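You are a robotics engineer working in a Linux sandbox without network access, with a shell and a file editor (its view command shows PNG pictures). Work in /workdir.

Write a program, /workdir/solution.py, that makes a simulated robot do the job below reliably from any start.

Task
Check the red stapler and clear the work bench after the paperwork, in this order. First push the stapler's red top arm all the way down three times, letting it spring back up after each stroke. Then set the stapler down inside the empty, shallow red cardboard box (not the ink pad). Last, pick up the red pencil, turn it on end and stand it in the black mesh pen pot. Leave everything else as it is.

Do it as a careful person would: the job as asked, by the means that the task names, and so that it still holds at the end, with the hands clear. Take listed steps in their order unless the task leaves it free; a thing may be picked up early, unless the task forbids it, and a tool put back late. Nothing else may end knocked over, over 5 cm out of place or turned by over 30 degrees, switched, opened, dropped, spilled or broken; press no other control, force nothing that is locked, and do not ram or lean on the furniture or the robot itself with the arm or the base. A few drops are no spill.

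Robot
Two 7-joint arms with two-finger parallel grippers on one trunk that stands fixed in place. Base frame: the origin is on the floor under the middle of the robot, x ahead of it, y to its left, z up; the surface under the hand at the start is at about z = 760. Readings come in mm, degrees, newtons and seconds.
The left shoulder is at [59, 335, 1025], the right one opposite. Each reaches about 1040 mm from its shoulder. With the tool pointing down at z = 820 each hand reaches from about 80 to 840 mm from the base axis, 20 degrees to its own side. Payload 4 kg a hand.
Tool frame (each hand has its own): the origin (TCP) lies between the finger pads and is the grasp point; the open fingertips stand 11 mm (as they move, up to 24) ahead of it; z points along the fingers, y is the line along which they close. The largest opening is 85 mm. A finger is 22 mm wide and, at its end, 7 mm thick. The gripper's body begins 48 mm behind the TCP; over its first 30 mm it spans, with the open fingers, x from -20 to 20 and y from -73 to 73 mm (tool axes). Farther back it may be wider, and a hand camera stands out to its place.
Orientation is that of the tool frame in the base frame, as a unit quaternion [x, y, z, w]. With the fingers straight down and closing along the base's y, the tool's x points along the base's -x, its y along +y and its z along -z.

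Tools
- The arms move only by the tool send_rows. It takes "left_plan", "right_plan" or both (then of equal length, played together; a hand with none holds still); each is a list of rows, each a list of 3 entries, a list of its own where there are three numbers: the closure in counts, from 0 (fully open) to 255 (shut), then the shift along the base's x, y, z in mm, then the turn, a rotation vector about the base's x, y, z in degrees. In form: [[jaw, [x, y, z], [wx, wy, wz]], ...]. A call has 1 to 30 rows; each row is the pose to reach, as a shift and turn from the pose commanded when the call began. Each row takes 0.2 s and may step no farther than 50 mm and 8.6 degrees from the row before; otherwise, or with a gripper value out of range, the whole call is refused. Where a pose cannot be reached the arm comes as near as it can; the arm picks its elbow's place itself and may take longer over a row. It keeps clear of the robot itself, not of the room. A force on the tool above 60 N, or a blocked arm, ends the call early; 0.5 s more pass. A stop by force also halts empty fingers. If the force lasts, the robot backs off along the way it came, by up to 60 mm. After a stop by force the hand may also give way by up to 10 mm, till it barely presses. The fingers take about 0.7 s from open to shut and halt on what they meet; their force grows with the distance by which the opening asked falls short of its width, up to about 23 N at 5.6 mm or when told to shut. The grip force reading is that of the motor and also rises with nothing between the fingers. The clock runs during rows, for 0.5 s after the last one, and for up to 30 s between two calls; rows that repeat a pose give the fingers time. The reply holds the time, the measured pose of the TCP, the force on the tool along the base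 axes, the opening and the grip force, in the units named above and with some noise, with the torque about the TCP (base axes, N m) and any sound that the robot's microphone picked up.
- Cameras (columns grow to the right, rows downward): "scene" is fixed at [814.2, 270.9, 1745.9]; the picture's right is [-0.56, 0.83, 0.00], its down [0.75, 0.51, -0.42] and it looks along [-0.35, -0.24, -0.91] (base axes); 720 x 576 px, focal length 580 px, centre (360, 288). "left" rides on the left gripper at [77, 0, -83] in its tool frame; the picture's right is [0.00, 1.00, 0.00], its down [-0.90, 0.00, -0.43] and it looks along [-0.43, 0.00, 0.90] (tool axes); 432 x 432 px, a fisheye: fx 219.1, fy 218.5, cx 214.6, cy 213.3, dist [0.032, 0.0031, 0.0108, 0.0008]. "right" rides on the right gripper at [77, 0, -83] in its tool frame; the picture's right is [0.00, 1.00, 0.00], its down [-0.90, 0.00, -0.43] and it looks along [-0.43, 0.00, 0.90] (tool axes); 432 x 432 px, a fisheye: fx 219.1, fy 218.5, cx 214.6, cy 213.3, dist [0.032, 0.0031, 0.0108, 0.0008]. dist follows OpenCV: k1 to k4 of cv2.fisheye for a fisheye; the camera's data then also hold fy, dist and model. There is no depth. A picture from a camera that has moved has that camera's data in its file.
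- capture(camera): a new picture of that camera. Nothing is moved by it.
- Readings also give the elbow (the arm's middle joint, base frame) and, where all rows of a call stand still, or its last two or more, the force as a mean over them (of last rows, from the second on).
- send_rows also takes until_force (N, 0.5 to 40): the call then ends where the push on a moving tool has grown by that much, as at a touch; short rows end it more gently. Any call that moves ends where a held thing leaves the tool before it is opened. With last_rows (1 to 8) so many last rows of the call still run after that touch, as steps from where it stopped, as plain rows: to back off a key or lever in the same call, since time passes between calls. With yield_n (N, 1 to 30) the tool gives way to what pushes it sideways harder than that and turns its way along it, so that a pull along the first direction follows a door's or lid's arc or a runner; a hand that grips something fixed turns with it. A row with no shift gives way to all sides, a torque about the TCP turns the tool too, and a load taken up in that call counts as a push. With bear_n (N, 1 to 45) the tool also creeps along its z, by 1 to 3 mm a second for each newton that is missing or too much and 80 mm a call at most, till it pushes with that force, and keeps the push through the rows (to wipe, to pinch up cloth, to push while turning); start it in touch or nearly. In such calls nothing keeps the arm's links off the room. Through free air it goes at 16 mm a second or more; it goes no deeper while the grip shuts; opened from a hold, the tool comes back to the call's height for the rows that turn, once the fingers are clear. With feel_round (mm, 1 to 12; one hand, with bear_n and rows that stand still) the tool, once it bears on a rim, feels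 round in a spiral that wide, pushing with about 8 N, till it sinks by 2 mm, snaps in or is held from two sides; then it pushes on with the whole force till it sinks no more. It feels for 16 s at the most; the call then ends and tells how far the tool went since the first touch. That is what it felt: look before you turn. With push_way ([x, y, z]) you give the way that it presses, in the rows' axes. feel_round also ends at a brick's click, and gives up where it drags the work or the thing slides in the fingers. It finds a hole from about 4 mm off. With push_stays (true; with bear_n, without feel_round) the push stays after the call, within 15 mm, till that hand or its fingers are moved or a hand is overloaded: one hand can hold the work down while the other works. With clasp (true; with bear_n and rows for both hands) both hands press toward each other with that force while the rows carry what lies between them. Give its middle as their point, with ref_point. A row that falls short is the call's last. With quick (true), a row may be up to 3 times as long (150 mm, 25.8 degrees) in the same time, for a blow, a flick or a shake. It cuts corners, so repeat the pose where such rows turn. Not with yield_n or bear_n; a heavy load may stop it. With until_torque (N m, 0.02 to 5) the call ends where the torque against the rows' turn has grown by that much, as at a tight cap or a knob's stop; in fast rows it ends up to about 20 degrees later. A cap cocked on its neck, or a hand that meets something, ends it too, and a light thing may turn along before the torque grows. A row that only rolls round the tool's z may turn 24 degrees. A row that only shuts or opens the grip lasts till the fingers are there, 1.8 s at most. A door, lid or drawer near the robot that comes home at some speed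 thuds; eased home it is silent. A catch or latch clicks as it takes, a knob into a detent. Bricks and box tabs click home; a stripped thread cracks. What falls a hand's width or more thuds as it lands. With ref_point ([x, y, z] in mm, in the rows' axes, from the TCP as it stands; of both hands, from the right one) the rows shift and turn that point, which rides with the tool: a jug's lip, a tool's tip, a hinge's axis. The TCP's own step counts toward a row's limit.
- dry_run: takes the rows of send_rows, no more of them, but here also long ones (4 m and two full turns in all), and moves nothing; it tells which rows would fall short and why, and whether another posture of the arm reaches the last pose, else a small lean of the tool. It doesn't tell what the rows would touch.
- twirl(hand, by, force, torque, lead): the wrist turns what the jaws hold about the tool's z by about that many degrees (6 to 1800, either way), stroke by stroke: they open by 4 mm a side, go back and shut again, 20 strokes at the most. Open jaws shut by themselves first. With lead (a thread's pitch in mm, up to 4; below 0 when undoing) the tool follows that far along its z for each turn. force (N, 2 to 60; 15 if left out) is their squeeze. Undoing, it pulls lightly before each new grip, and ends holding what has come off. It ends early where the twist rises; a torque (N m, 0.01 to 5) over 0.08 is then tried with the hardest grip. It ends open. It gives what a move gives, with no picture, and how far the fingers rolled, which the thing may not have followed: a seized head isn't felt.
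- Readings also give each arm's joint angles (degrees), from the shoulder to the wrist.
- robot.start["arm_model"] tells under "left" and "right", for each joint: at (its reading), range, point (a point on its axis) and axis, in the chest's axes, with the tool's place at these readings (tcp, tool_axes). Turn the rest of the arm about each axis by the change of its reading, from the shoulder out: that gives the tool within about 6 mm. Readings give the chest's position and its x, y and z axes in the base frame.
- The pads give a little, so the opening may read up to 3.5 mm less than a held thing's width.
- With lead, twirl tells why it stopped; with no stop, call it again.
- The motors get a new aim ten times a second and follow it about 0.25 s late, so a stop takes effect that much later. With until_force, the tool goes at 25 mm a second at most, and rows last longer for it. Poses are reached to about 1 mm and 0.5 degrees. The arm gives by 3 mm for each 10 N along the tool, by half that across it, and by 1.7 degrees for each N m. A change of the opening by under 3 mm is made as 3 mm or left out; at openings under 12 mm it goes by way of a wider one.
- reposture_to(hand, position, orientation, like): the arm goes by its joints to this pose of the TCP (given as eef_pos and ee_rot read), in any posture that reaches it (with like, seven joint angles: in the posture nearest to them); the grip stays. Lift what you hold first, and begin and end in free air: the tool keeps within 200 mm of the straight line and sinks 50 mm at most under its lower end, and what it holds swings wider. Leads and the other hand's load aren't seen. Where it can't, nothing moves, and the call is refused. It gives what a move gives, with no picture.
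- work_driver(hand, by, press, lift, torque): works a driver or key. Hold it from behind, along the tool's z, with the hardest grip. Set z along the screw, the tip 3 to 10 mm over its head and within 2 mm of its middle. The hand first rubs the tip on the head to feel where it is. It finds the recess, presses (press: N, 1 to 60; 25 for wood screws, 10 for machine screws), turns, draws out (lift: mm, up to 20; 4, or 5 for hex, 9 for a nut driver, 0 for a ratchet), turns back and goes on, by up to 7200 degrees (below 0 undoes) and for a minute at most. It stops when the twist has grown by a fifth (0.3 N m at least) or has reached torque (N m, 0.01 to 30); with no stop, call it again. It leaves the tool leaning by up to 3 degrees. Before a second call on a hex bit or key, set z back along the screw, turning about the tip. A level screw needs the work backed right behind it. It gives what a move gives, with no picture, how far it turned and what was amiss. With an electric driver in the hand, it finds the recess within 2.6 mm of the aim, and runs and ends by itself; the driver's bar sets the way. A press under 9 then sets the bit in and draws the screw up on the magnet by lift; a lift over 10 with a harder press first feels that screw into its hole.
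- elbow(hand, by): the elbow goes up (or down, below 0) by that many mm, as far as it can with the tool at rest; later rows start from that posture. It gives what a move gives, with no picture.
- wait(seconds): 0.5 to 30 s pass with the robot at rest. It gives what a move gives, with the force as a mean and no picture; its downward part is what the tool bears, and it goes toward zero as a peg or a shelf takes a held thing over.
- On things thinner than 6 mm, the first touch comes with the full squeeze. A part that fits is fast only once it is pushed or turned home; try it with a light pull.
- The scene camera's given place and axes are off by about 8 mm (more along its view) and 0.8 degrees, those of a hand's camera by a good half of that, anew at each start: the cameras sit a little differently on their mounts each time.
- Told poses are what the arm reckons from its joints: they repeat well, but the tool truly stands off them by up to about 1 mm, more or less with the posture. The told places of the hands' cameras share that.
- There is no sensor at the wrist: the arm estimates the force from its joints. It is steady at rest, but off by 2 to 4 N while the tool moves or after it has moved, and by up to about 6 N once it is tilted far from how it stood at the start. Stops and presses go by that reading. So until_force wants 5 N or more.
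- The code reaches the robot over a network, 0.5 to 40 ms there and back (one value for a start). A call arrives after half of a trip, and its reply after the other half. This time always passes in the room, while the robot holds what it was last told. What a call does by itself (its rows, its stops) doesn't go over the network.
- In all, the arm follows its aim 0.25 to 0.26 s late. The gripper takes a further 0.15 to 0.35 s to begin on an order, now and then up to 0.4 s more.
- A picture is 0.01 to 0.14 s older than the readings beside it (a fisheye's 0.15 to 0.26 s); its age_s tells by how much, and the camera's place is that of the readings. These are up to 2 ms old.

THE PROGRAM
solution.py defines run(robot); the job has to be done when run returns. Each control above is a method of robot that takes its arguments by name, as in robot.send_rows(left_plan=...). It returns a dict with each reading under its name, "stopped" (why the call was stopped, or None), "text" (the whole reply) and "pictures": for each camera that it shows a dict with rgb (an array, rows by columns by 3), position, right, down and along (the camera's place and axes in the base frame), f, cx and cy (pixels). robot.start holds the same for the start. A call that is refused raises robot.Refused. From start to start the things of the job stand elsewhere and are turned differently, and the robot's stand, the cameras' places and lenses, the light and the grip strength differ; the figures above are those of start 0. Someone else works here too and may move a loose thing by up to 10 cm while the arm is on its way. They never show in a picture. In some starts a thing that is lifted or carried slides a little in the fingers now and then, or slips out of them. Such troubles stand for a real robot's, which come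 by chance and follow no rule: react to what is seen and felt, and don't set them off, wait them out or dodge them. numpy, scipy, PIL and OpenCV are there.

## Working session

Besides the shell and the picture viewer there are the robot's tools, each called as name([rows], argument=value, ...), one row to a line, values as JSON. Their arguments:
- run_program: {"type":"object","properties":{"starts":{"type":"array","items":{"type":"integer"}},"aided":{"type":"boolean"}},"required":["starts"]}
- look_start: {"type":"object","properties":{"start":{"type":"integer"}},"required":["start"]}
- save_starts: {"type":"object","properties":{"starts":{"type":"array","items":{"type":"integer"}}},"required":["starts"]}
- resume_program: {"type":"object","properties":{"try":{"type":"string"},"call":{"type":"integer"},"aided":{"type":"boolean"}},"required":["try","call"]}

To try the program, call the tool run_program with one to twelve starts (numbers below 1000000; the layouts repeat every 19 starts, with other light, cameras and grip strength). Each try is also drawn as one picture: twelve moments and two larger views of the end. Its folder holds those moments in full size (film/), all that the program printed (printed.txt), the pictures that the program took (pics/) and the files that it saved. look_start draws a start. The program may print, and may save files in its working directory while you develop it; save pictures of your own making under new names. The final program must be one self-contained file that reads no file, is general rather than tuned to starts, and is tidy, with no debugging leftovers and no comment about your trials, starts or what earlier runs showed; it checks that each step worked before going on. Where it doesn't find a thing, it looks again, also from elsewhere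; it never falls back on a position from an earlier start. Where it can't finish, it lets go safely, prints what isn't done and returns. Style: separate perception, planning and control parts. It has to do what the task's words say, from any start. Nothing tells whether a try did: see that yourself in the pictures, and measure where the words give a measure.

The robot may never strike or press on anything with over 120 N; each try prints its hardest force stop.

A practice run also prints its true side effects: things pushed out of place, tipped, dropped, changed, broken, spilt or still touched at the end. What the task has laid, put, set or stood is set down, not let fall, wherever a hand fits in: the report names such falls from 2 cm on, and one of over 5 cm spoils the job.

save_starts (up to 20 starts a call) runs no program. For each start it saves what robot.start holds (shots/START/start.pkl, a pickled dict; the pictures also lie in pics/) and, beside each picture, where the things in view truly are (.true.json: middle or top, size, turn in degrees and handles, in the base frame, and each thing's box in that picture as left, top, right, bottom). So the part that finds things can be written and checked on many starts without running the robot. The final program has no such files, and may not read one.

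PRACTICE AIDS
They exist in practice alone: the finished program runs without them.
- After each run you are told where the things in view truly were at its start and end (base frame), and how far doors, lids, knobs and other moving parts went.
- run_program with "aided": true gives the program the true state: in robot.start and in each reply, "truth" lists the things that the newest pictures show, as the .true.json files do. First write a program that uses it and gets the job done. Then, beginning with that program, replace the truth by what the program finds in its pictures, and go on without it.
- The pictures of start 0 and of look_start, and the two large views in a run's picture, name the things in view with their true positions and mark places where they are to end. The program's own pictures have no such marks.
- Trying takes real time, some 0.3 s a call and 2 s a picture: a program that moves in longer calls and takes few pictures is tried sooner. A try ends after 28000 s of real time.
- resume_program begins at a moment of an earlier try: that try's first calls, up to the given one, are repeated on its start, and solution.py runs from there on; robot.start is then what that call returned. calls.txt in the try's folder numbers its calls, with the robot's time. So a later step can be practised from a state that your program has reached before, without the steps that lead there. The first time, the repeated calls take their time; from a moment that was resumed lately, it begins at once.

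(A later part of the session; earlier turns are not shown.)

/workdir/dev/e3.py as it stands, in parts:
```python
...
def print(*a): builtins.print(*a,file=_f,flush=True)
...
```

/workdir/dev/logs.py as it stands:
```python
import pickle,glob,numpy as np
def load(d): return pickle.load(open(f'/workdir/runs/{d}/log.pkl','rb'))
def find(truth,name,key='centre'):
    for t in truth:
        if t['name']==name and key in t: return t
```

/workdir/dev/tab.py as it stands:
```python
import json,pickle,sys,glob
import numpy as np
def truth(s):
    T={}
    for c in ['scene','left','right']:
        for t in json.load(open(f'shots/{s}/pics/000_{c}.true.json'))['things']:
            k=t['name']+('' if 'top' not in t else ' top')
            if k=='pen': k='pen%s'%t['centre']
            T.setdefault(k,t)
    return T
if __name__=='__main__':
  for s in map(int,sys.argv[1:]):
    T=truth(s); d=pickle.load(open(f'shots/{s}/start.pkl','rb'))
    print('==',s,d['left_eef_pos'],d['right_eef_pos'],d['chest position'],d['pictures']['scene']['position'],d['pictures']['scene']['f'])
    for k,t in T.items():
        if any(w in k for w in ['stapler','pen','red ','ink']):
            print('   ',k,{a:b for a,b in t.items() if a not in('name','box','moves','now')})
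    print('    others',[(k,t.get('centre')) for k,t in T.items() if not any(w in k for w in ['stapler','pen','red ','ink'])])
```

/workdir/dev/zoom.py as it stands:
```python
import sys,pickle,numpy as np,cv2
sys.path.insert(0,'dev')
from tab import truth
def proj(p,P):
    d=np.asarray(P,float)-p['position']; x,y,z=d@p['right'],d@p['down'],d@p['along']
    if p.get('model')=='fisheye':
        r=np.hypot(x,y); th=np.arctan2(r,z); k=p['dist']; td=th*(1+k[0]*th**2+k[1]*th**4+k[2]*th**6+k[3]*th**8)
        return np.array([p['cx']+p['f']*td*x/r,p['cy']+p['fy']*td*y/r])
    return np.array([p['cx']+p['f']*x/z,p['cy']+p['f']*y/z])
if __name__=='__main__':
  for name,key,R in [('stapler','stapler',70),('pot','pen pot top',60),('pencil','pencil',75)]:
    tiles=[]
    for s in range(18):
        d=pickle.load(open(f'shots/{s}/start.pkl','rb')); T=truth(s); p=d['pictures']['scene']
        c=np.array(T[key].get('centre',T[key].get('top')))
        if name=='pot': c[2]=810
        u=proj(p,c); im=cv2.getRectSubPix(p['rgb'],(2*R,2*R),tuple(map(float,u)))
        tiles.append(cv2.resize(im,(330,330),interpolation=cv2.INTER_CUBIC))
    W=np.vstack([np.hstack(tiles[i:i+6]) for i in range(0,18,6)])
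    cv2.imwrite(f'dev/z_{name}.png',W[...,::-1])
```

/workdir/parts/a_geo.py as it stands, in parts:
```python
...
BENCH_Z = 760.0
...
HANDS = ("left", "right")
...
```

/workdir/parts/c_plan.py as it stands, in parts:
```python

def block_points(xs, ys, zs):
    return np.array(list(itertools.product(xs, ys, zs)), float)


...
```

View /workdir/dev/m.png

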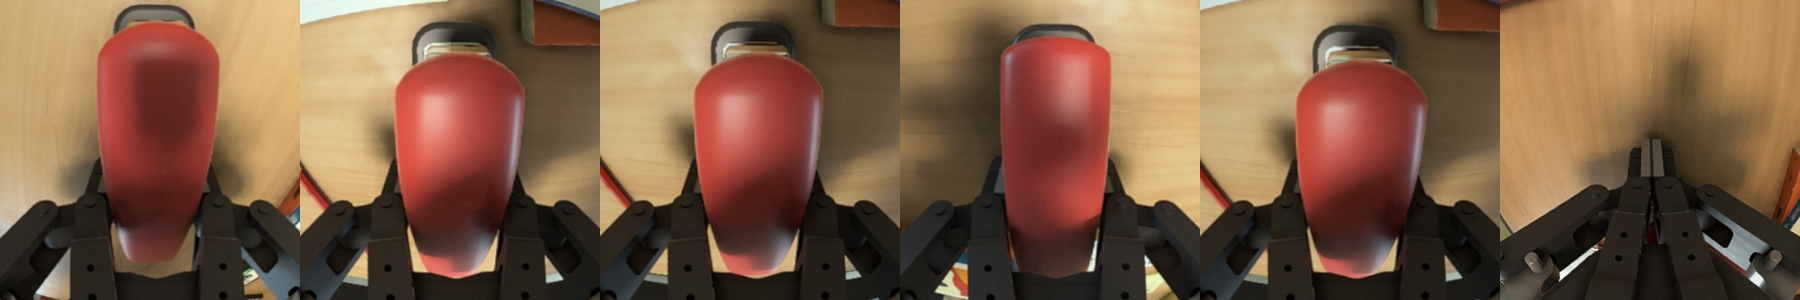

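```bash
cd /workdir; cat > dev/col.py <<'E'
import sys; sys.path.insert(0,'dev')
import pickle,numpy as np,cv2
from tab import truth
from zoom import proj
np.set_printoptions(precision=2,suppress=True,linewidth=200)
for s in range(19):
    d=pickle.load(open(f'shots/{s}/start.pkl','rb')); T=truth(s); out=[]
    for cam in ['scene','right','left']:
        p=d['pictures'][cam]; im=p['rgb'].astype(float)
        def col(P,r=3):
            u=proj(p,P).round().astype(int)
            if not(5<u[0]<im.shape[1]-5 and 5<u[1]<(im.shape[0]-5 if cam=='scene' else 245)): return None
            return np.median(im[u[1]-r:u[1]+r+1,u[0]-r:u[0]+r+1].reshape(-1,3),0)
        pot=np.array(T['pen pot top']['top'])
        def f(c): 
            if c is None: return ' '*17
            return '%3d %5.2f %5.2f |'%(c[0],(c[0]-2*c[1]+c[2])/(c[0]+10),(c[1]-c[2])/(c[0]+10))
        out.append(' '.join([f(col(np.array(T['stapler arm']['centre'])+[0,0,10])),f(col(T['red box top']['top'])),f(col(pot+[-90,-300 if cam!='left' else 20,-4]))]))
    print('%2d'%s,'|| '.join(out))
E
python3 dev/col.py
```

```text
 0  90  0.10  0.20 | 179  0.70 -0.01 | 166  0.03  0.24 ||| 146  0.54  0.04 | 218  0.76 -0.04 |                  ||                   193  0.70 -0.02 |                  
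 1 151  0.04  0.22 | 206  0.69 -0.02 | 161  0.09  0.22 |||                   221  0.75 -0.03 |                  ||                                                      
 2 183  0.51  0.05 | 171  0.66 -0.02 | 165 -0.01  0.23 |||                   206  0.72 -0.02 |                  ||                   253  0.70 -0.03 |                  
 3 223  0.54  0.06 | 198  0.72 -0.01 | 220  0.27  0.22 |||                   218  0.71 -0.01 |                  ||                   220  0.69 -0.00 |                  
 4 236  0.52  0.05 | 113  0.67 -0.01 | 241 -0.02  0.23 ||| 208  0.49  0.06 | 119  0.71 -0.02 |                  || 229  0.53  0.06 | 120  0.68 -0.01 |                  
 5 232  0.51  0.04 | 221  0.66 -0.02 | 209 -0.01  0.22 |||                   220  0.75 -0.04 |                  ||                   229  0.73 -0.03 |                  
 6 231  0.51  0.05 | 173  0.72 -0.01 | 178  0.04  0.24 ||| 224  0.47  0.05 | 154  0.75 -0.03 | 193  0.00  0.24 ||| 255  0.51  0.08 | 195  0.74  0.00 |                  
 7 179  0.55  0.07 | 176  0.72  0.00 | 163  0.06  0.24 ||| 228  0.37  0.07 | 186  0.73 -0.01 |                  || 219  0.56  0.07 | 196  0.71  0.00 |                  
 8 219  0.44  0.05 | 166  0.72 -0.01 | 208  0.05  0.20 ||| 196  0.51  0.05 | 168  0.74 -0.03 |                  || 213  0.56  0.06 | 176  0.72 -0.01 |                  
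 9 179  0.48  0.02 | 145  0.68 -0.01 | 153  0.04  0.23 |||                   182  0.74 -0.02 |                  ||                   186  0.69 -0.01 |                  
10 174  0.51  0.07 | 111  0.69  0.00 | 154  0.00  0.25 |||                   141  0.69  0.01 |                  ||                   135  0.73  0.00 |                  
11 184  0.46  0.06 | 172  0.66 -0.02 | 158 -0.02  0.24 ||| 174  0.54  0.05 |                                    ||                   216  0.74 -0.04 |                  
12 181  0.55  0.06 | 169  0.65  0.01 | 177  0.02  0.25 ||| 194  0.53  0.06 | 174  0.71 -0.01 |                  ||                   186  0.70 -0.01 |                  
13 208  0.50  0.03 | 167  0.66  0.00 | 188 -0.05  0.23 ||| 233  0.52  0.05 | 179  0.73 -0.01 |                  || 249  0.47  0.06 | 219  0.71 -0.01 |                  
14 192  0.52  0.06 | 191  0.67  0.01 | 181  0.01  0.26 |||                   187  0.74 -0.02 |                  ||                   200  0.70 -0.00 |                  
15 139  0.54  0.07 | 163  0.65  0.00 | 169  0.21  0.22 |||                                                      ||                   167  0.73 -0.01 |                  
16 255  0.26  0.06 | 202  0.72 -0.01 | 209  0.03  0.23 |||                   199  0.73 -0.01 |                  ||                   218  0.71 -0.00 |                  
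17 171  0.54  0.06 | 157  0.68 -0.01 | 169  0.02  0.23 |||                                                      ||                                                      
18 252  0.50  0.06 | 238  0.67 -0.01 | 225 -0.03  0.24 |||                   207  0.71 -0.01 |                  ||                   223  0.73 -0.02 |                  
```

```bash
cd /workdir; cat > parts/b1_view.py <<'E'


def lattice(xs, ys, zs):
    return np.array(list(itertools.product(xs, ys, zs)), float)


def finger_reach(opening):
    """How far the fingertips stand ahead of the TCP."""
    return 24.0 - 13.0 * (opening / 85.0) ** 2.3


def gripper_parts(opening):
    """Convex pieces of a gripper, in its tool frame, that hide things from its camera."""
    tip, gap = finger_reach(opening), opening / 2
    parts = [np.vstack([lattice((-20, 20), (-38, 38), (-46,)), lattice((-40, 40), (-42, 42), (-85,))])]
    for side in (-1, 1):
        pad = lattice((-12, 12), (gap - 1, gap + 10), (tip + 1, tip - 40))
        inner = np.vstack([lattice((-20, 20), (gap - 2, gap + 24), (tip - 37,)),
                           lattice((-20, 20), (5, 25), (-80,))])
        outer = np.vstack([lattice((-16, 16), (gap + 5, gap + 30), (tip - 40,)),
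                           lattice((-16, 16), (30, 75), (-60, -90))])
        parts += [part * [1, side, 1] for part in (pad, inner, outer)]
    return parts


class View:
    """A picture with its camera. The correction is a shift and a turn in the camera's axes."""

    def __init__(self, picture, correction=np.zeros(6)):
        self.picture = picture
        self.fisheye = picture.get("model") == "fisheye"
        self.focal = np.array([picture["f"], picture.get("fy", picture["f"])], float)
        self.centre = np.array([picture["cx"], picture["cy"]], float)
        if self.fisheye:
            self.angles = np.linspace(0.0, 1.75, 400)
            powers = self.angles[:, None] ** np.array([2, 4, 6, 8])
            self.radii = self.angles * (1 + powers @ np.asarray(picture["dist"], float))
        self.set_correction(correction)

        self.rgb = cv2.GaussianBlur(np.asarray(picture["rgb"], np.float32), (0, 0), 0.6)
        red, green, blue = cv2.split(self.rgb)
        self.grey = (red + green + blue) / 3
        scale = np.maximum(red, blue) + 12
        self.redness = np.minimum(red - 2 * green + blue, 2 * (red - blue)) / scale
        self.yellowness = (green - blue) / scale
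        self.clear = np.ones(self.grey.shape, np.uint8)
        if self.fisheye:
            rows, columns = np.indices(self.clear.shape)
            self.clear[np.hypot(columns - self.centre[0], rows - self.centre[1]) > 1.1 * self.focal[0]] = 0

    def set_correction(self, correction):
        told = np.array([self.picture[key] for key in ("right", "down", "along")], float).T
        self.position = np.array(self.picture["position"], float) + told @ correction[:3]
        self.axes = told @ Rotation.from_rotvec(correction[3:], degrees=True).as_matrix()

    def project(self, points):
        local = (points - self.position) @ self.axes
        if not self.fisheye:
            return self.centre + self.focal * local[..., :2] / np.maximum(local[..., 2:], 1e-3)
        aside = np.linalg.norm(local[..., :2], axis=-1) + 1e-9
        radius = np.interp(np.arctan2(aside, local[..., 2]), self.angles, self.radii)
        return self.centre + self.focal * local[..., :2] * (radius / aside)[..., None]

    def rays(self, pixels):
        flat = (pixels - self.centre) / self.focal
        radius = np.linalg.norm(flat, axis=-1, keepdims=True) + 1e-9
        angle = np.interp(radius, self.radii, self.angles) if self.fisheye else np.arctan(radius)
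        return np.concatenate([flat / radius * np.sin(angle), np.cos(angle)], axis=-1) @ self.axes.T

    def on_level(self, pixels, height):
        rays = self.rays(pixels)
        return self.position + rays * (height - self.position[2]) / rays[..., 2:]

    def mm_per_pixel(self, point):
        return np.linalg.norm(point - self.position) / self.focal[0]

    def sample(self, image, pixels):
        """The image's values at an array (rows, columns, 2) of pixels; NaN where hidden."""
        pixels = np.clip(pixels, -10, 5000).astype(np.float32)
        values = cv2.remap(image, pixels, None, cv2.INTER_LINEAR)
        values[cv2.remap(self.clear, pixels, None, cv2.INTER_NEAREST) == 0] = np.nan
        return values

    def outline(self, points, count=90):
        """Points along the outline of a convex body, as (first corner, second corner, share)."""
        offsets = points - self.position
        units = offsets / np.linalg.norm(offsets, axis=1, keepdims=True)
        frame = np.linalg.svd(units.mean(axis=0)[None])[2]
        depth = np.maximum(np.abs(offsets @ frame[0]), 1e-3)
        flat = (offsets @ frame[1:].T / depth[:, None]).astype(np.float32)
        first = cv2.convexHull(flat, returnPoints=False)[:, 0]
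        second = np.roll(first, -1)
        ends = np.concatenate([[0], np.cumsum(np.linalg.norm(units[second] - units[first], axis=1))])
        spots = (np.arange(count) + 0.5) / count * ends[-1]
        edge = np.searchsorted(ends, spots) - 1
        return first[edge], second[edge], ((spots - ends[edge]) / np.diff(ends)[edge])[:, None]

    def hide(self, points, margin=3):
        """Mark what lies behind a convex body as unseen."""
        first, second, share = self.outline(points)
        rim = self.project(points[first] * (1 - share) + points[second] * share)
        rim = np.clip(rim, -3000, 3000).round().astype(np.int32)
        cv2.fillPoly(self.clear, [rim], 0)
        cv2.polylines(self.clear, [rim], True, 0, 2 * margin)

    def hide_gripper(self, position, axes, opening, margin=3):
        for part in gripper_parts(opening):
            self.hide(part @ axes.T + position, margin)


class Grid:
    """A level grid of points; rows run along the base's x and columns along its y."""

    def __init__(self, low, high, step, height):
        self.low, self.step = np.array(low[:2], float), step
        xs, ys = (np.arange(a, b, step) for a, b in zip(low[:2], high[:2]))
        self.points = np.stack(np.meshgrid(xs, ys, [height], indexing="ij"), axis=-1)[:, :, 0]

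    def seen_by(self, view, image):
        """The image laid out on the grid; NaN where it is hidden or seen too flatly."""
        values = view.sample(image, view.project(self.points))
        offsets = view.position - self.points
        values[offsets[..., 2] < 0.35 * np.linalg.norm(offsets, axis=-1)] = np.nan
        return values

    def point(self, row, column):
        return np.array([*(self.low + self.step * np.array([row, column])), self.points[0, 0, 2]])


def matched_pixels(first, second):
    """Pixels of two views that show the same marks on the bench."""
    middle = (first.position + second.position) / 2
    grid = Grid(middle - 330, middle + 330, 1.0, BENCH_Z)
    maps = [grid.seen_by(view, np.log(view.grey + 20)) for view in (first, second)]
    half, search = 13, 18
    size = 2 * half + 9
    usable = cv2.erode(np.isfinite(maps[0] + maps[1]).astype(np.uint8), np.ones((size, size), np.uint8))
    border = half + search + 1
    usable = np.pad(usable[border:-border, border:-border], border)
    maps = [np.nan_to_num(m, nan=4.5) for m in maps]
    maps = [cv2.GaussianBlur(m, (0, 0), 1.0) - cv2.GaussianBlur(m, (0, 0), 8.0) for m in maps]
    corners = cv2.goodFeaturesToTrack(maps[0], 250, 0.002, 9, mask=usable, blockSize=9)
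    pairs = []
    for column, row in [] if corners is None else corners[:, 0].astype(int):
        patch = maps[0][row - half:row + half + 1, column - half:column + half + 1]
        wide = half + search
        fits = cv2.matchTemplate(maps[1][row - wide:row + wide + 1, column - wide:column + wide + 1],
                                 patch, cv2.TM_CCOEFF_NORMED)
        i, j = np.unravel_index(fits.argmax(), fits.shape)
        if fits[i, j] > 0.75 and 0 < i < 2 * search and 0 < j < 2 * search:
            shift = (i - search + peak_offset(*fits[i - 1:i + 2, j]),
                     j - search + peak_offset(*fits[i, j - 1:j + 2]))
            pairs.append([first.project(grid.point(row, column)),
                          second.project(grid.point(row + shift[0], column + shift[1]))])
    return np.array(pairs).reshape(-1, 2, 2)


def peak_offset(before, peak, after):
    return np.clip(0.5 * (after - before) / np.maximum(2 * peak - before - after, 1e-6), -0.5, 0.5)


def calibrate(views):
    """How a hand's camera sits on its mount, from marks on the bench seen in several views.
    Gives the correction and the number of marks that agree with it."""
    matches = [(a, b, matched_pixels(a, b)) for a, b in itertools.combinations(views, 2)]

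    def gaps(values):
        for view in views:
            view.set_correction(values[:6])
        parts = []
        for a, b, pixels in matches:
            gap = a.on_level(pixels[:, 0], BENCH_Z + values[6]) - b.on_level(pixels[:, 1], BENCH_Z + values[6])
            parts.append(gap[:, :2])
        return np.concatenate(parts)

    spread = np.array([4.0, 4.0, 4.0, 0.45, 0.45, 0.45, 1.0])
    values = np.zeros(7)
    for tolerance in (4.0, 2.0, 1.0, 0.7, 0.7):
        weights = 1 / (1 + (gaps(values) ** 2).sum(axis=1, keepdims=True) / tolerance ** 2)
        values = optimize.least_squares(
            lambda v: np.concatenate([(gaps(v) * weights).ravel() / 2, v / spread]), values).x
    return values[:6], int((np.linalg.norm(gaps(values), axis=1) < 1.5).sum())
E
sed -i 's/block_points/lattice/' parts/c_plan.py
python3 - <<'E'
s=open('/workdir/parts/c_plan.py').read()
s=s.replace('''def lattice(xs, ys, zs):
    return np.array(list(itertools.product(xs, ys, zs)), float)


''','')
open('/workdir/parts/c_plan.py','w').write(s)
E
cat > dev/P.py <<'E'
import glob,pickle,sys
for f in sorted(glob.glob('/workdir/parts/[a-d]*.py')): exec(compile(open(f).read(),f,'exec'))
from logs import load,find
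np.set_printoptions(precision=2,suppress=True,linewidth=200)
def mkview(e,corr=None):
    tag,c,r,L=e; v=View(r['pictures'][c],np.zeros(6) if corr is None else corr)
    if c!='scene':
        v.hide_gripper(np.array(L[c+'_eef_pos']),Rotation.from_quat(L[c+'_ee_rot']).as_matrix(),L[c+'_opening'],3 if corr is not None else 14)
    return v
RUNS=['004_start0']+['005_start%d'%s for s in (1,2,3,4,7,9,10,13)]
E
cat > dev/tcal.py <<'E'
from P import *
import time
C={}; ims=[]
for d in RUNS:
    L=load(d)
    for h in HANDS:
        es=[e for e in L if e[0] in('c1','c2','c3') and e[1]==h]
        t=time.time(); vs=[mkview(e) for e in es]; c,n=calibrate(vs); C[d,h]=c
        print(d,h,c,n,[len(matched_pixels(a,b)) for a,b in itertools.combinations(vs,2)],'%.1fs'%(time.time()-t))
        v=mkview(es[1],c); 
        # finger tip region re-rendered on the plane x_tool=11
        p=np.array(es[1][3][h+'_eef_pos']); R=Rotation.from_quat(es[1][3][h+'_ee_rot']).as_matrix()
        g=np.stack(np.meshgrid([11.],np.arange(30,-30,-.4),np.arange(-64,64,.4),indexing='ij'),-1)[0][...,[0,2,1]]
        im=cv2.remap(v.rgb,v.project(g@R.T+p).astype('f4'),None,1); im=(255*(im/255)**.6).astype('u1')
        for y in(-42.55,42.55): im[:,int((y+64)/.4)]=[0,255,0]
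        im[int((30-11)/.4)]=[0,255,0]
        ims.append(im)
pickle.dump(C,open('dev/cal.pkl','wb'))
A=np.vstack([np.hstack(ims[i:i+6]) for i in range(0,18,6)])
row=[]
L=load(RUNS[0])
for tag in ['stapler_hover','stapler_grasp','pencil_lift','pot_top']:
    e=[e for e in L if e[0]==tag][0]; v=mkview(e,C[RUNS[0],e[1]]); im=v.rgb.copy(); im[v.clear==0]+=[0,0,110]; row.append(np.clip(im,0,255).astype('u1'))
row=np.hstack(row); row=np.pad(row,((0,0),(0,A.shape[1]-row.shape[1]),(0,0)))
cv2.imwrite('dev/m.png',np.vstack([A,row])[...,::-1])
E
python3 dev/tcal.py
```

```text
004_start0 left [-0.94 -0.33  1.25 -0.46 -0.02 -0.07] 376 [197, 189, 170] 1.1s
004_start0 right [-2.71  1.45 -9.2  -0.02 -0.2  -0.28] 325 [223, 205, 211] 1.0s
005_start1 left [ 2.28  1.47 -3.81  0.17 -0.34  0.71] 264 [157, 199, 151] 0.9s
005_start1 right [-2.32  4.8  -3.92  0.22 -0.31  0.53] 179 [183, 186, 208] 0.9s
005_start2 left [ 5.19  1.57 -3.15  0.81 -0.19  0.67] 178 [211, 219, 207] 0.9s
005_start2 right [-0.81  4.5  -5.76 -0.12  0.34 -0.18] 241 [165, 216, 184] 0.9s
005_start3 left [ 2.92 -2.33  2.91 -0.4   0.28 -0.42] 371 [196, 175, 202] 0.9s
005_start3 right [-4.19  2.02 -6.44  0.06 -0.17  0.23] 111 [192, 189, 179] 0.9s
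005_start4 left [ 4.29  3.52  5.72  0.01 -0.15  0.6 ] 352 [186, 198, 191] 1.0s
005_start4 right [-1.39 -2.12  1.5  -0.02 -0.05 -0.51] 151 [187, 185, 158] 0.9s
005_start7 left [ 0.31  2.13  0.73  0.06 -0.44  0.48] 404 [213, 199, 186] 1.0s
005_start7 right [-1.94 -3.08 -1.72  0.25 -0.17  0.02] 31 [161, 157, 163] 0.9s
005_start9 left [-0.22  0.28 -7.01 -0.13  0.14  0.76] 391 [225, 228, 191] 0.9s
005_start9 right [1.42 5.64 0.1  0.35 0.06 0.15] 371 [210, 240, 205] 0.9s
005_start10 left [-0.13  0.12 -4.76 -0.22  0.54 -0.83] 98 [111, 143, 197] 0.9s
005_start10 right [-2.55 -1.41 -5.95  0.11  0.22 -0.72] 221 [161, 190, 196] 0.9s
005_start13 left [ 1.09  2.33 -2.71 -0.25  0.43 -0.09] 94 [133, 143, 124] 0.9s
005_start13 right [-3.34 -2.06  0.21 -0.26 -0.01  0.05] 79 [196, 187, 194] 0.9s
```

View /workdir/dev/m.png

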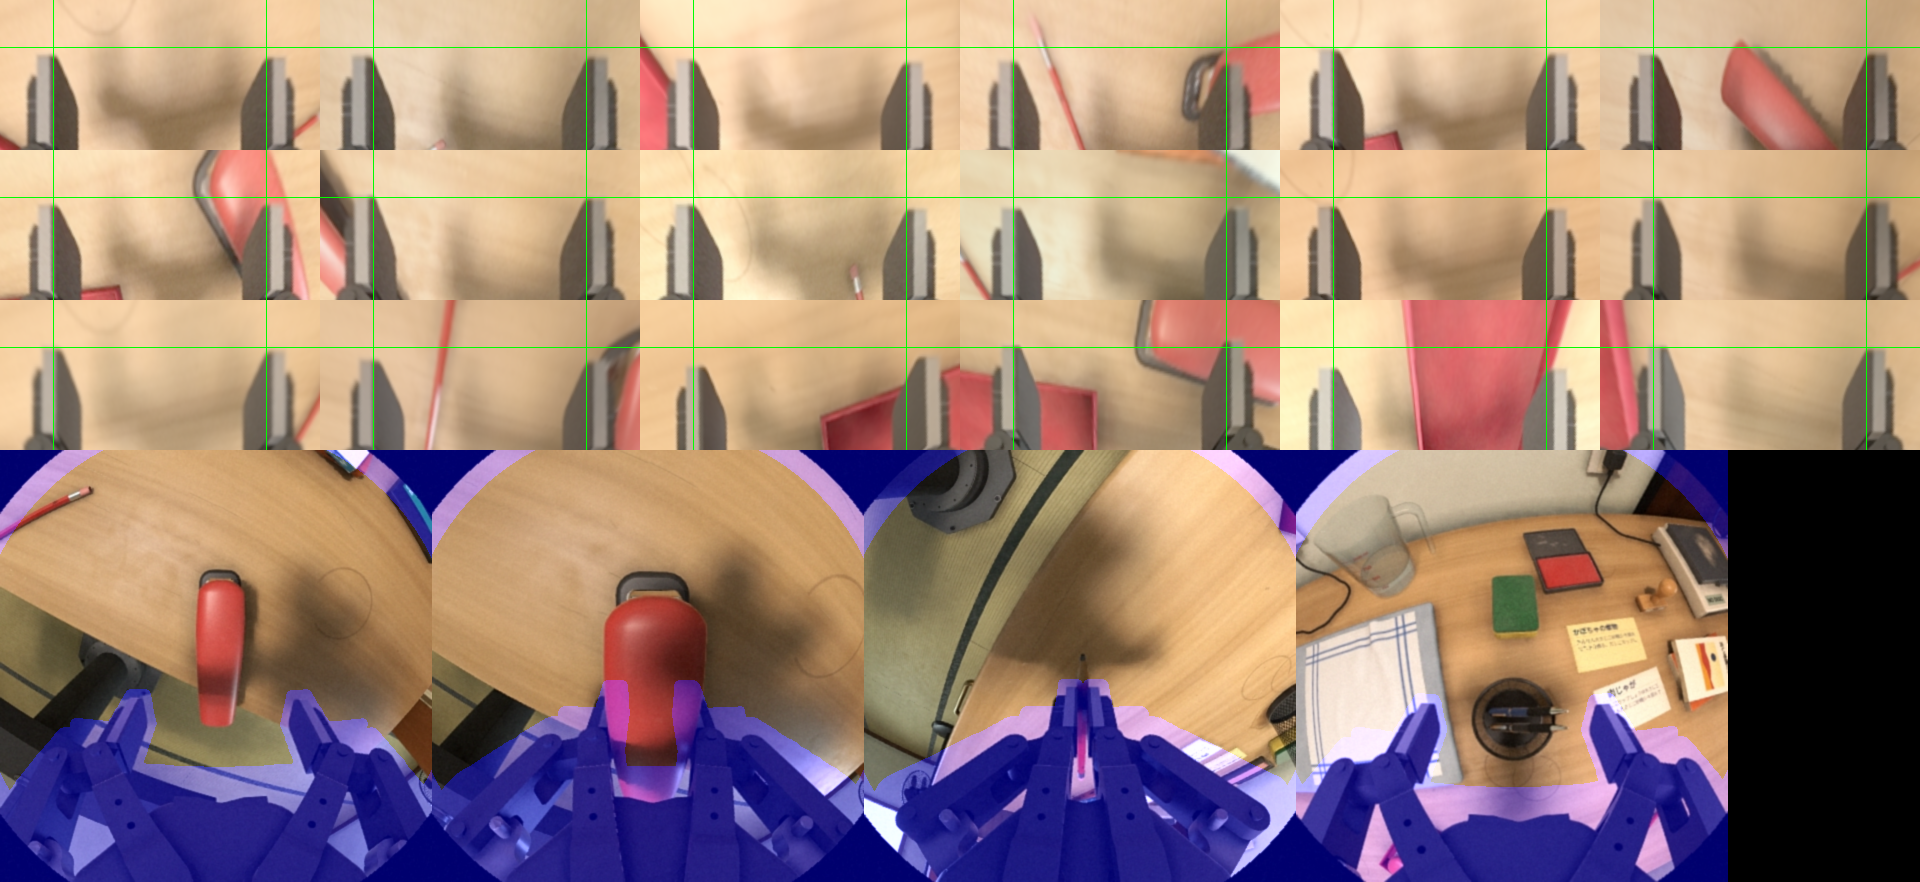

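```bash
cd /workdir && ls -la . parts dev runs && cat parts/a_geo.py parts/b1_view.py
```

```text
.:
total 52
drwxr-xr-x  8 agent agent  4096 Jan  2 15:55 .
drwxr-xr-x 22 root  root   4096 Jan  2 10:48 ..
drwxr-xr-x  2 agent agent  4096 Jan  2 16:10 dev
drwxr-xr-x  2 agent agent  4096 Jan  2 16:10 parts
drwxr-xr-x  2 agent agent  4096 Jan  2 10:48 pics
drwxr-xr-x 13 agent agent  4096 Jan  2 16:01 runs
drwxr-xr-x 21 agent agent  4096 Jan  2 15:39 shots
-rw-r--r--  1 agent agent 20394 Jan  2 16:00 solution.py
drwxr-xr-x  3 agent agent  4096 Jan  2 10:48 start0

dev:
total 20184
drwxr-xr-x 2 agent agent    4096 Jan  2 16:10 .
drwxr-xr-x 8 agent agent    4096 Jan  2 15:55 ..
-rw-r--r-- 1 agent agent     553 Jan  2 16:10 P.py
-rw-r--r-- 1 agent agent    1746 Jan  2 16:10 cal.pkl
-rw-r--r-- 1 agent agent    1022 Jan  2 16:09 col.py
-rw-r--r-- 1 agent agent    1612 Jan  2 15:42 e1.py
-rw-r--r-- 1 agent agent    2812 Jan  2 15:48 e2.py
-rw-r--r-- 1 agent agent    7406 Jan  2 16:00 e3.py
-rw-r--r-- 1 agent agent    1949 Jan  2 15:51 kin.py
-rw-r--r-- 1 agent agent    2011 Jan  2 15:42 lib.py
-rw-r--r-- 1 agent agent     209 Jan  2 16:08 logs.py
-rw-r--r-- 1 agent agent 1992267 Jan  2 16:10 m.png
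-rw-r--r-- 1 agent agent 3994694 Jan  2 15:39 m0.png
-rw-r--r-- 1 agent agent 3709259 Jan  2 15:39 m12.png
-rw-r--r-- 1 agent agent  705449 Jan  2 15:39 m18.png
-rw-r--r-- 1 agent agent 3778918 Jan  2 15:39 m6.png
-rw-r--r-- 1 agent agent     546 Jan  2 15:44 mont.py
-rw-r--r-- 1 agent agent     911 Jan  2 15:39 tab.py
-rw-r--r-- 1 agent agent    1360 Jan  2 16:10 tcal.py
-rw-r--r-- 1 agent agent 2015057 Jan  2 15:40 z_pencil.png
-rw-r--r-- 1 agent agent 2315981 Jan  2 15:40 z_pot.png
-rw-r--r-- 1 agent agent 2076350 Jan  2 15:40 z_stapler.png
-rw-r--r-- 1 agent agent    1079 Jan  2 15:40 zoom.py

parts:
total 40
drwxr-xr-x 2 agent agent 4096 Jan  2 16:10 .
drwxr-xr-x 8 agent agent 4096 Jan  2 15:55 ..
-rw-r--r-- 1 agent agent 1494 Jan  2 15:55 a_geo.py
-rw-r--r-- 1 agent agent 9126 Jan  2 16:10 b1_view.py
-rw-r--r-- 1 agent agent 8738 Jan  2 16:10 c_plan.py
-rw-r--r-- 1 agent agent 2630 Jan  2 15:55 d_ctrl.py

runs:
total 52
drwxr-xr-x 13 agent agent 4096 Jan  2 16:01 .
drwxr-xr-x  8 agent agent 4096 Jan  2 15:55 ..
drwxr-xr-x  4 agent agent 4096 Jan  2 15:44 002_start0
drwxr-xr-x  4 agent agent 4096 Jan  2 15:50 003_start0
drwxr-xr-x  4 agent agent 4096 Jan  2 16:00 004_start0
drwxr-xr-x  4 agent agent 4096 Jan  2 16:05 005_start1
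drwxr-xr-x  4 agent agent 4096 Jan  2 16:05 005_start10
drwxr-xr-x  4 agent agent 4096 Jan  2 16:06 005_start13
drwxr-xr-x  4 agent agent 4096 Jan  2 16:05 005_start2
drwxr-xr-x  4 agent agent 4096 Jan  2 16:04 005_start3
drwxr-xr-x  4 agent agent 4096 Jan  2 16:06 005_start4
drwxr-xr-x  4 agent agent 4096 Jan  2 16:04 005_start7
drwxr-xr-x  4 agent agent 4096 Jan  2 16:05 005_start9
import itertools
from dataclasses import dataclass, replace

import cv2
import numpy as np
from scipy import ndimage, optimize
from scipy.spatial.transform import Rotation

BENCH_Z = 760.0
UP = np.array([0.0, 0.0, 1.0])
HANDS = ("left", "right")
CAMERA_IN_TOOL = np.array([77.0, 0.0, -83.0])


def heading(yaw):
    """Level unit vector(s) for an angle from the base's x."""
    a = np.radians(yaw)
    return np.stack([np.cos(a), np.sin(a), np.zeros_like(a)], axis=-1)


def bearing(vector):
    return float(np.degrees(np.arctan2(vector[1], vector[0])))


def wrap(angle, period=360.0):
    return (angle + period / 2) % period - period / 2


def tool_axes(yaw, tilt):
    """Tool axes as columns. At tilt 0 the fingers point down and the camera's side faces
    yaw; a positive tilt swings the fingers towards that side. The jaws close level."""
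    ahead = heading(yaw)
    c, s = np.cos(np.radians(tilt))[..., None], np.sin(np.radians(tilt))[..., None]
    x, z = c * ahead + s * UP, s * ahead - c * UP
    return np.stack([x, np.cross(z, x), z], axis=-1)


def pose_of(position, yaw, tilt=0.0):
    """A hand's pose is the array [x, y, z, yaw, tilt]."""
    return np.array([*position, yaw, tilt], float)


def pose_with(point, in_tool, yaw, tilt=0.0):
    """The pose that puts a point riding with the tool at a point of the base frame."""
    return pose_of(point - tool_axes(yaw, tilt) @ in_tool, yaw, tilt)


def raised(pose, by):
    return pose + np.array([0.0, 0.0, by, 0.0, 0.0])


def lattice(xs, ys, zs):
    return np.array(list(itertools.product(xs, ys, zs)), float)


def finger_reach(opening):
    """How far the fingertips stand ahead of the TCP."""
    return 24.0 - 13.0 * (opening / 85.0) ** 2.3


def gripper_parts(opening):
    """Convex pieces of a gripper, in its tool frame, that hide things from its camera."""
    tip, gap = finger_reach(opening), opening / 2
    parts = [np.vstack([lattice((-20, 20), (-38, 38), (-46,)), lattice((-40, 40), (-42, 42), (-85,))])]
    for side in (-1, 1):
        pad = lattice((-12, 12), (gap - 1, gap + 10), (tip + 1, tip - 40))
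        inner = np.vstack([lattice((-20, 20), (gap - 2, gap + 24), (tip - 37,)),
                           lattice((-20, 20), (5, 25), (-80,))])
        outer = np.vstack([lattice((-16, 16), (gap + 5, gap + 30), (tip - 40,)),
                           lattice((-16, 16), (30, 75), (-60, -90))])
        parts += [part * [1, side, 1] for part in (pad, inner, outer)]
    return parts


class View:
    """A picture with its camera. The correction is a shift and a turn in the camera's axes."""

    def __init__(self, picture, correction=np.zeros(6)):
        self.picture = picture
        self.fisheye = picture.get("model") == "fisheye"
        self.focal = np.array([picture["f"], picture.get("fy", picture["f"])], float)
        self.centre = np.array([picture["cx"], picture["cy"]], float)
        if self.fisheye:
            self.angles = np.linspace(0.0, 1.75, 400)
            powers = self.angles[:, None] ** np.array([2, 4, 6, 8])
            self.radii = self.angles * (1 + powers @ np.asarray(picture["dist"], float))
        self.set_correction(correction)

        self.rgb = cv2.GaussianBlur(np.asarray(picture["rgb"], np.float32), (0, 0), 0.6)
        red, green, blue = cv2.split(self.rgb)
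        self.grey = (red + green + blue) / 3
        scale = np.maximum(red, blue) + 12
        self.redness = np.minimum(red - 2 * green + blue, 2 * (red - blue)) / scale
        self.yellowness = (green - blue) / scale
        self.clear = np.ones(self.grey.shape, np.uint8)
        if self.fisheye:
            rows, columns = np.indices(self.clear.shape)
            self.clear[np.hypot(columns - self.centre[0], rows - self.centre[1]) > 1.1 * self.focal[0]] = 0

    def set_correction(self, correction):
        told = np.array([self.picture[key] for key in ("right", "down", "along")], float).T
        self.position = np.array(self.picture["position"], float) + told @ correction[:3]
        self.axes = told @ Rotation.from_rotvec(correction[3:], degrees=True).as_matrix()

    def project(self, points):
        local = (points - self.position) @ self.axes
        if not self.fisheye:
            return self.centre + self.focal * local[..., :2] / np.maximum(local[..., 2:], 1e-3)
        aside = np.linalg.norm(local[..., :2], axis=-1) + 1e-9
        radius = np.interp(np.arctan2(aside, local[..., 2]), self.angles, self.radii)
        return self.centre + self.focal * local[..., :2] * (radius / aside)[..., None]

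    def rays(self, pixels):
        flat = (pixels - self.centre) / self.focal
        radius = np.linalg.norm(flat, axis=-1, keepdims=True) + 1e-9
        angle = np.interp(radius, self.radii, self.angles) if self.fisheye else np.arctan(radius)
        return np.concatenate([flat / radius * np.sin(angle), np.cos(angle)], axis=-1) @ self.axes.T

    def on_level(self, pixels, height):
        rays = self.rays(pixels)
        return self.position + rays * (height - self.position[2]) / rays[..., 2:]

    def mm_per_pixel(self, point):
        return np.linalg.norm(point - self.position) / self.focal[0]

    def sample(self, image, pixels):
        """The image's values at an array (rows, columns, 2) of pixels; NaN where hidden."""
        pixels = np.clip(pixels, -10, 5000).astype(np.float32)
        values = cv2.remap(image, pixels, None, cv2.INTER_LINEAR)
        values[cv2.remap(self.clear, pixels, None, cv2.INTER_NEAREST) == 0] = np.nan
        return values

    def outline(self, points, count=90):
        """Points along the outline of a convex body, as (first corner, second corner, share)."""
        offsets = points - self.position
        units = offsets / np.linalg.norm(offsets, axis=1, keepdims=True)
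        frame = np.linalg.svd(units.mean(axis=0)[None])[2]
        depth = np.maximum(np.abs(offsets @ frame[0]), 1e-3)
        flat = (offsets @ frame[1:].T / depth[:, None]).astype(np.float32)
        first = cv2.convexHull(flat, returnPoints=False)[:, 0]
        second = np.roll(first, -1)
        ends = np.concatenate([[0], np.cumsum(np.linalg.norm(units[second] - units[first], axis=1))])
        spots = (np.arange(count) + 0.5) / count * ends[-1]
        edge = np.searchsorted(ends, spots) - 1
        return first[edge], second[edge], ((spots - ends[edge]) / np.diff(ends)[edge])[:, None]

    def hide(self, points, margin=3):
        """Mark what lies behind a convex body as unseen."""
        first, second, share = self.outline(points)
        rim = self.project(points[first] * (1 - share) + points[second] * share)
        rim = np.clip(rim, -3000, 3000).round().astype(np.int32)
        cv2.fillPoly(self.clear, [rim], 0)
        cv2.polylines(self.clear, [rim], True, 0, 2 * margin)

    def hide_gripper(self, position, axes, opening, margin=3):
        for part in gripper_parts(opening):
            self.hide(part @ axes.T + position, margin)


class Grid:
    """A level grid of points; rows run along the base's x and columns along its y."""

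    def __init__(self, low, high, step, height):
        self.low, self.step = np.array(low[:2], float), step
        xs, ys = (np.arange(a, b, step) for a, b in zip(low[:2], high[:2]))
        self.points = np.stack(np.meshgrid(xs, ys, [height], indexing="ij"), axis=-1)[:, :, 0]

    def seen_by(self, view, image):
        """The image laid out on the grid; NaN where it is hidden or seen too flatly."""
        values = view.sample(image, view.project(self.points))
        offsets = view.position - self.points
        values[offsets[..., 2] < 0.35 * np.linalg.norm(offsets, axis=-1)] = np.nan
        return values

    def point(self, row, column):
        return np.array([*(self.low + self.step * np.array([row, column])), self.points[0, 0, 2]])


def matched_pixels(first, second):
    """Pixels of two views that show the same marks on the bench."""
    middle = (first.position + second.position) / 2
    grid = Grid(middle - 330, middle + 330, 1.0, BENCH_Z)
    maps = [grid.seen_by(view, np.log(view.grey + 20)) for view in (first, second)]
    half, search = 13, 18
    size = 2 * half + 9
    usable = cv2.erode(np.isfinite(maps[0] + maps[1]).astype(np.uint8), np.ones((size, size), np.uint8))
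    border = half + search + 1
    usable = np.pad(usable[border:-border, border:-border], border)
    maps = [np.nan_to_num(m, nan=4.5) for m in maps]
    maps = [cv2.GaussianBlur(m, (0, 0), 1.0) - cv2.GaussianBlur(m, (0, 0), 8.0) for m in maps]
    corners = cv2.goodFeaturesToTrack(maps[0], 250, 0.002, 9, mask=usable, blockSize=9)
    pairs = []
    for column, row in [] if corners is None else corners[:, 0].astype(int):
        patch = maps[0][row - half:row + half + 1, column - half:column + half + 1]
        wide = half + search
        fits = cv2.matchTemplate(maps[1][row - wide:row + wide + 1, column - wide:column + wide + 1],
                                 patch, cv2.TM_CCOEFF_NORMED)
        i, j = np.unravel_index(fits.argmax(), fits.shape)
        if fits[i, j] > 0.75 and 0 < i < 2 * search and 0 < j < 2 * search:
            shift = (i - search + peak_offset(*fits[i - 1:i + 2, j]),
                     j - search + peak_offset(*fits[i, j - 1:j + 2]))
            pairs.append([first.project(grid.point(row, column)),
                          second.project(grid.point(row + shift[0], column + shift[1]))])
    return np.array(pairs).reshape(-1, 2, 2)


def peak_offset(before, peak, after):
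    return np.clip(0.5 * (after - before) / np.maximum(2 * peak - before - after, 1e-6), -0.5, 0.5)


def calibrate(views):
    """How a hand's camera sits on its mount, from marks on the bench seen in several views.
    Gives the correction and the number of marks that agree with it."""
    matches = [(a, b, matched_pixels(a, b)) for a, b in itertools.combinations(views, 2)]

    def gaps(values):
        for view in views:
            view.set_correction(values[:6])
        parts = []
        for a, b, pixels in matches:
            gap = a.on_level(pixels[:, 0], BENCH_Z + values[6]) - b.on_level(pixels[:, 1], BENCH_Z + values[6])
            parts.append(gap[:, :2])
        return np.concatenate(parts)

    spread = np.array([4.0, 4.0, 4.0, 0.45, 0.45, 0.45, 1.0])
    values = np.zeros(7)
    for tolerance in (4.0, 2.0, 1.0, 0.7, 0.7):
        weights = 1 / (1 + (gaps(values) ** 2).sum(axis=1, keepdims=True) / tolerance ** 2)
        values = optimize.least_squares(
            lambda v: np.concatenate([(gaps(v) * weights).ravel() / 2, v / spread]), values).x
    return values[:6], int((np.linalg.norm(gaps(values), axis=1) < 1.5).sum())
```

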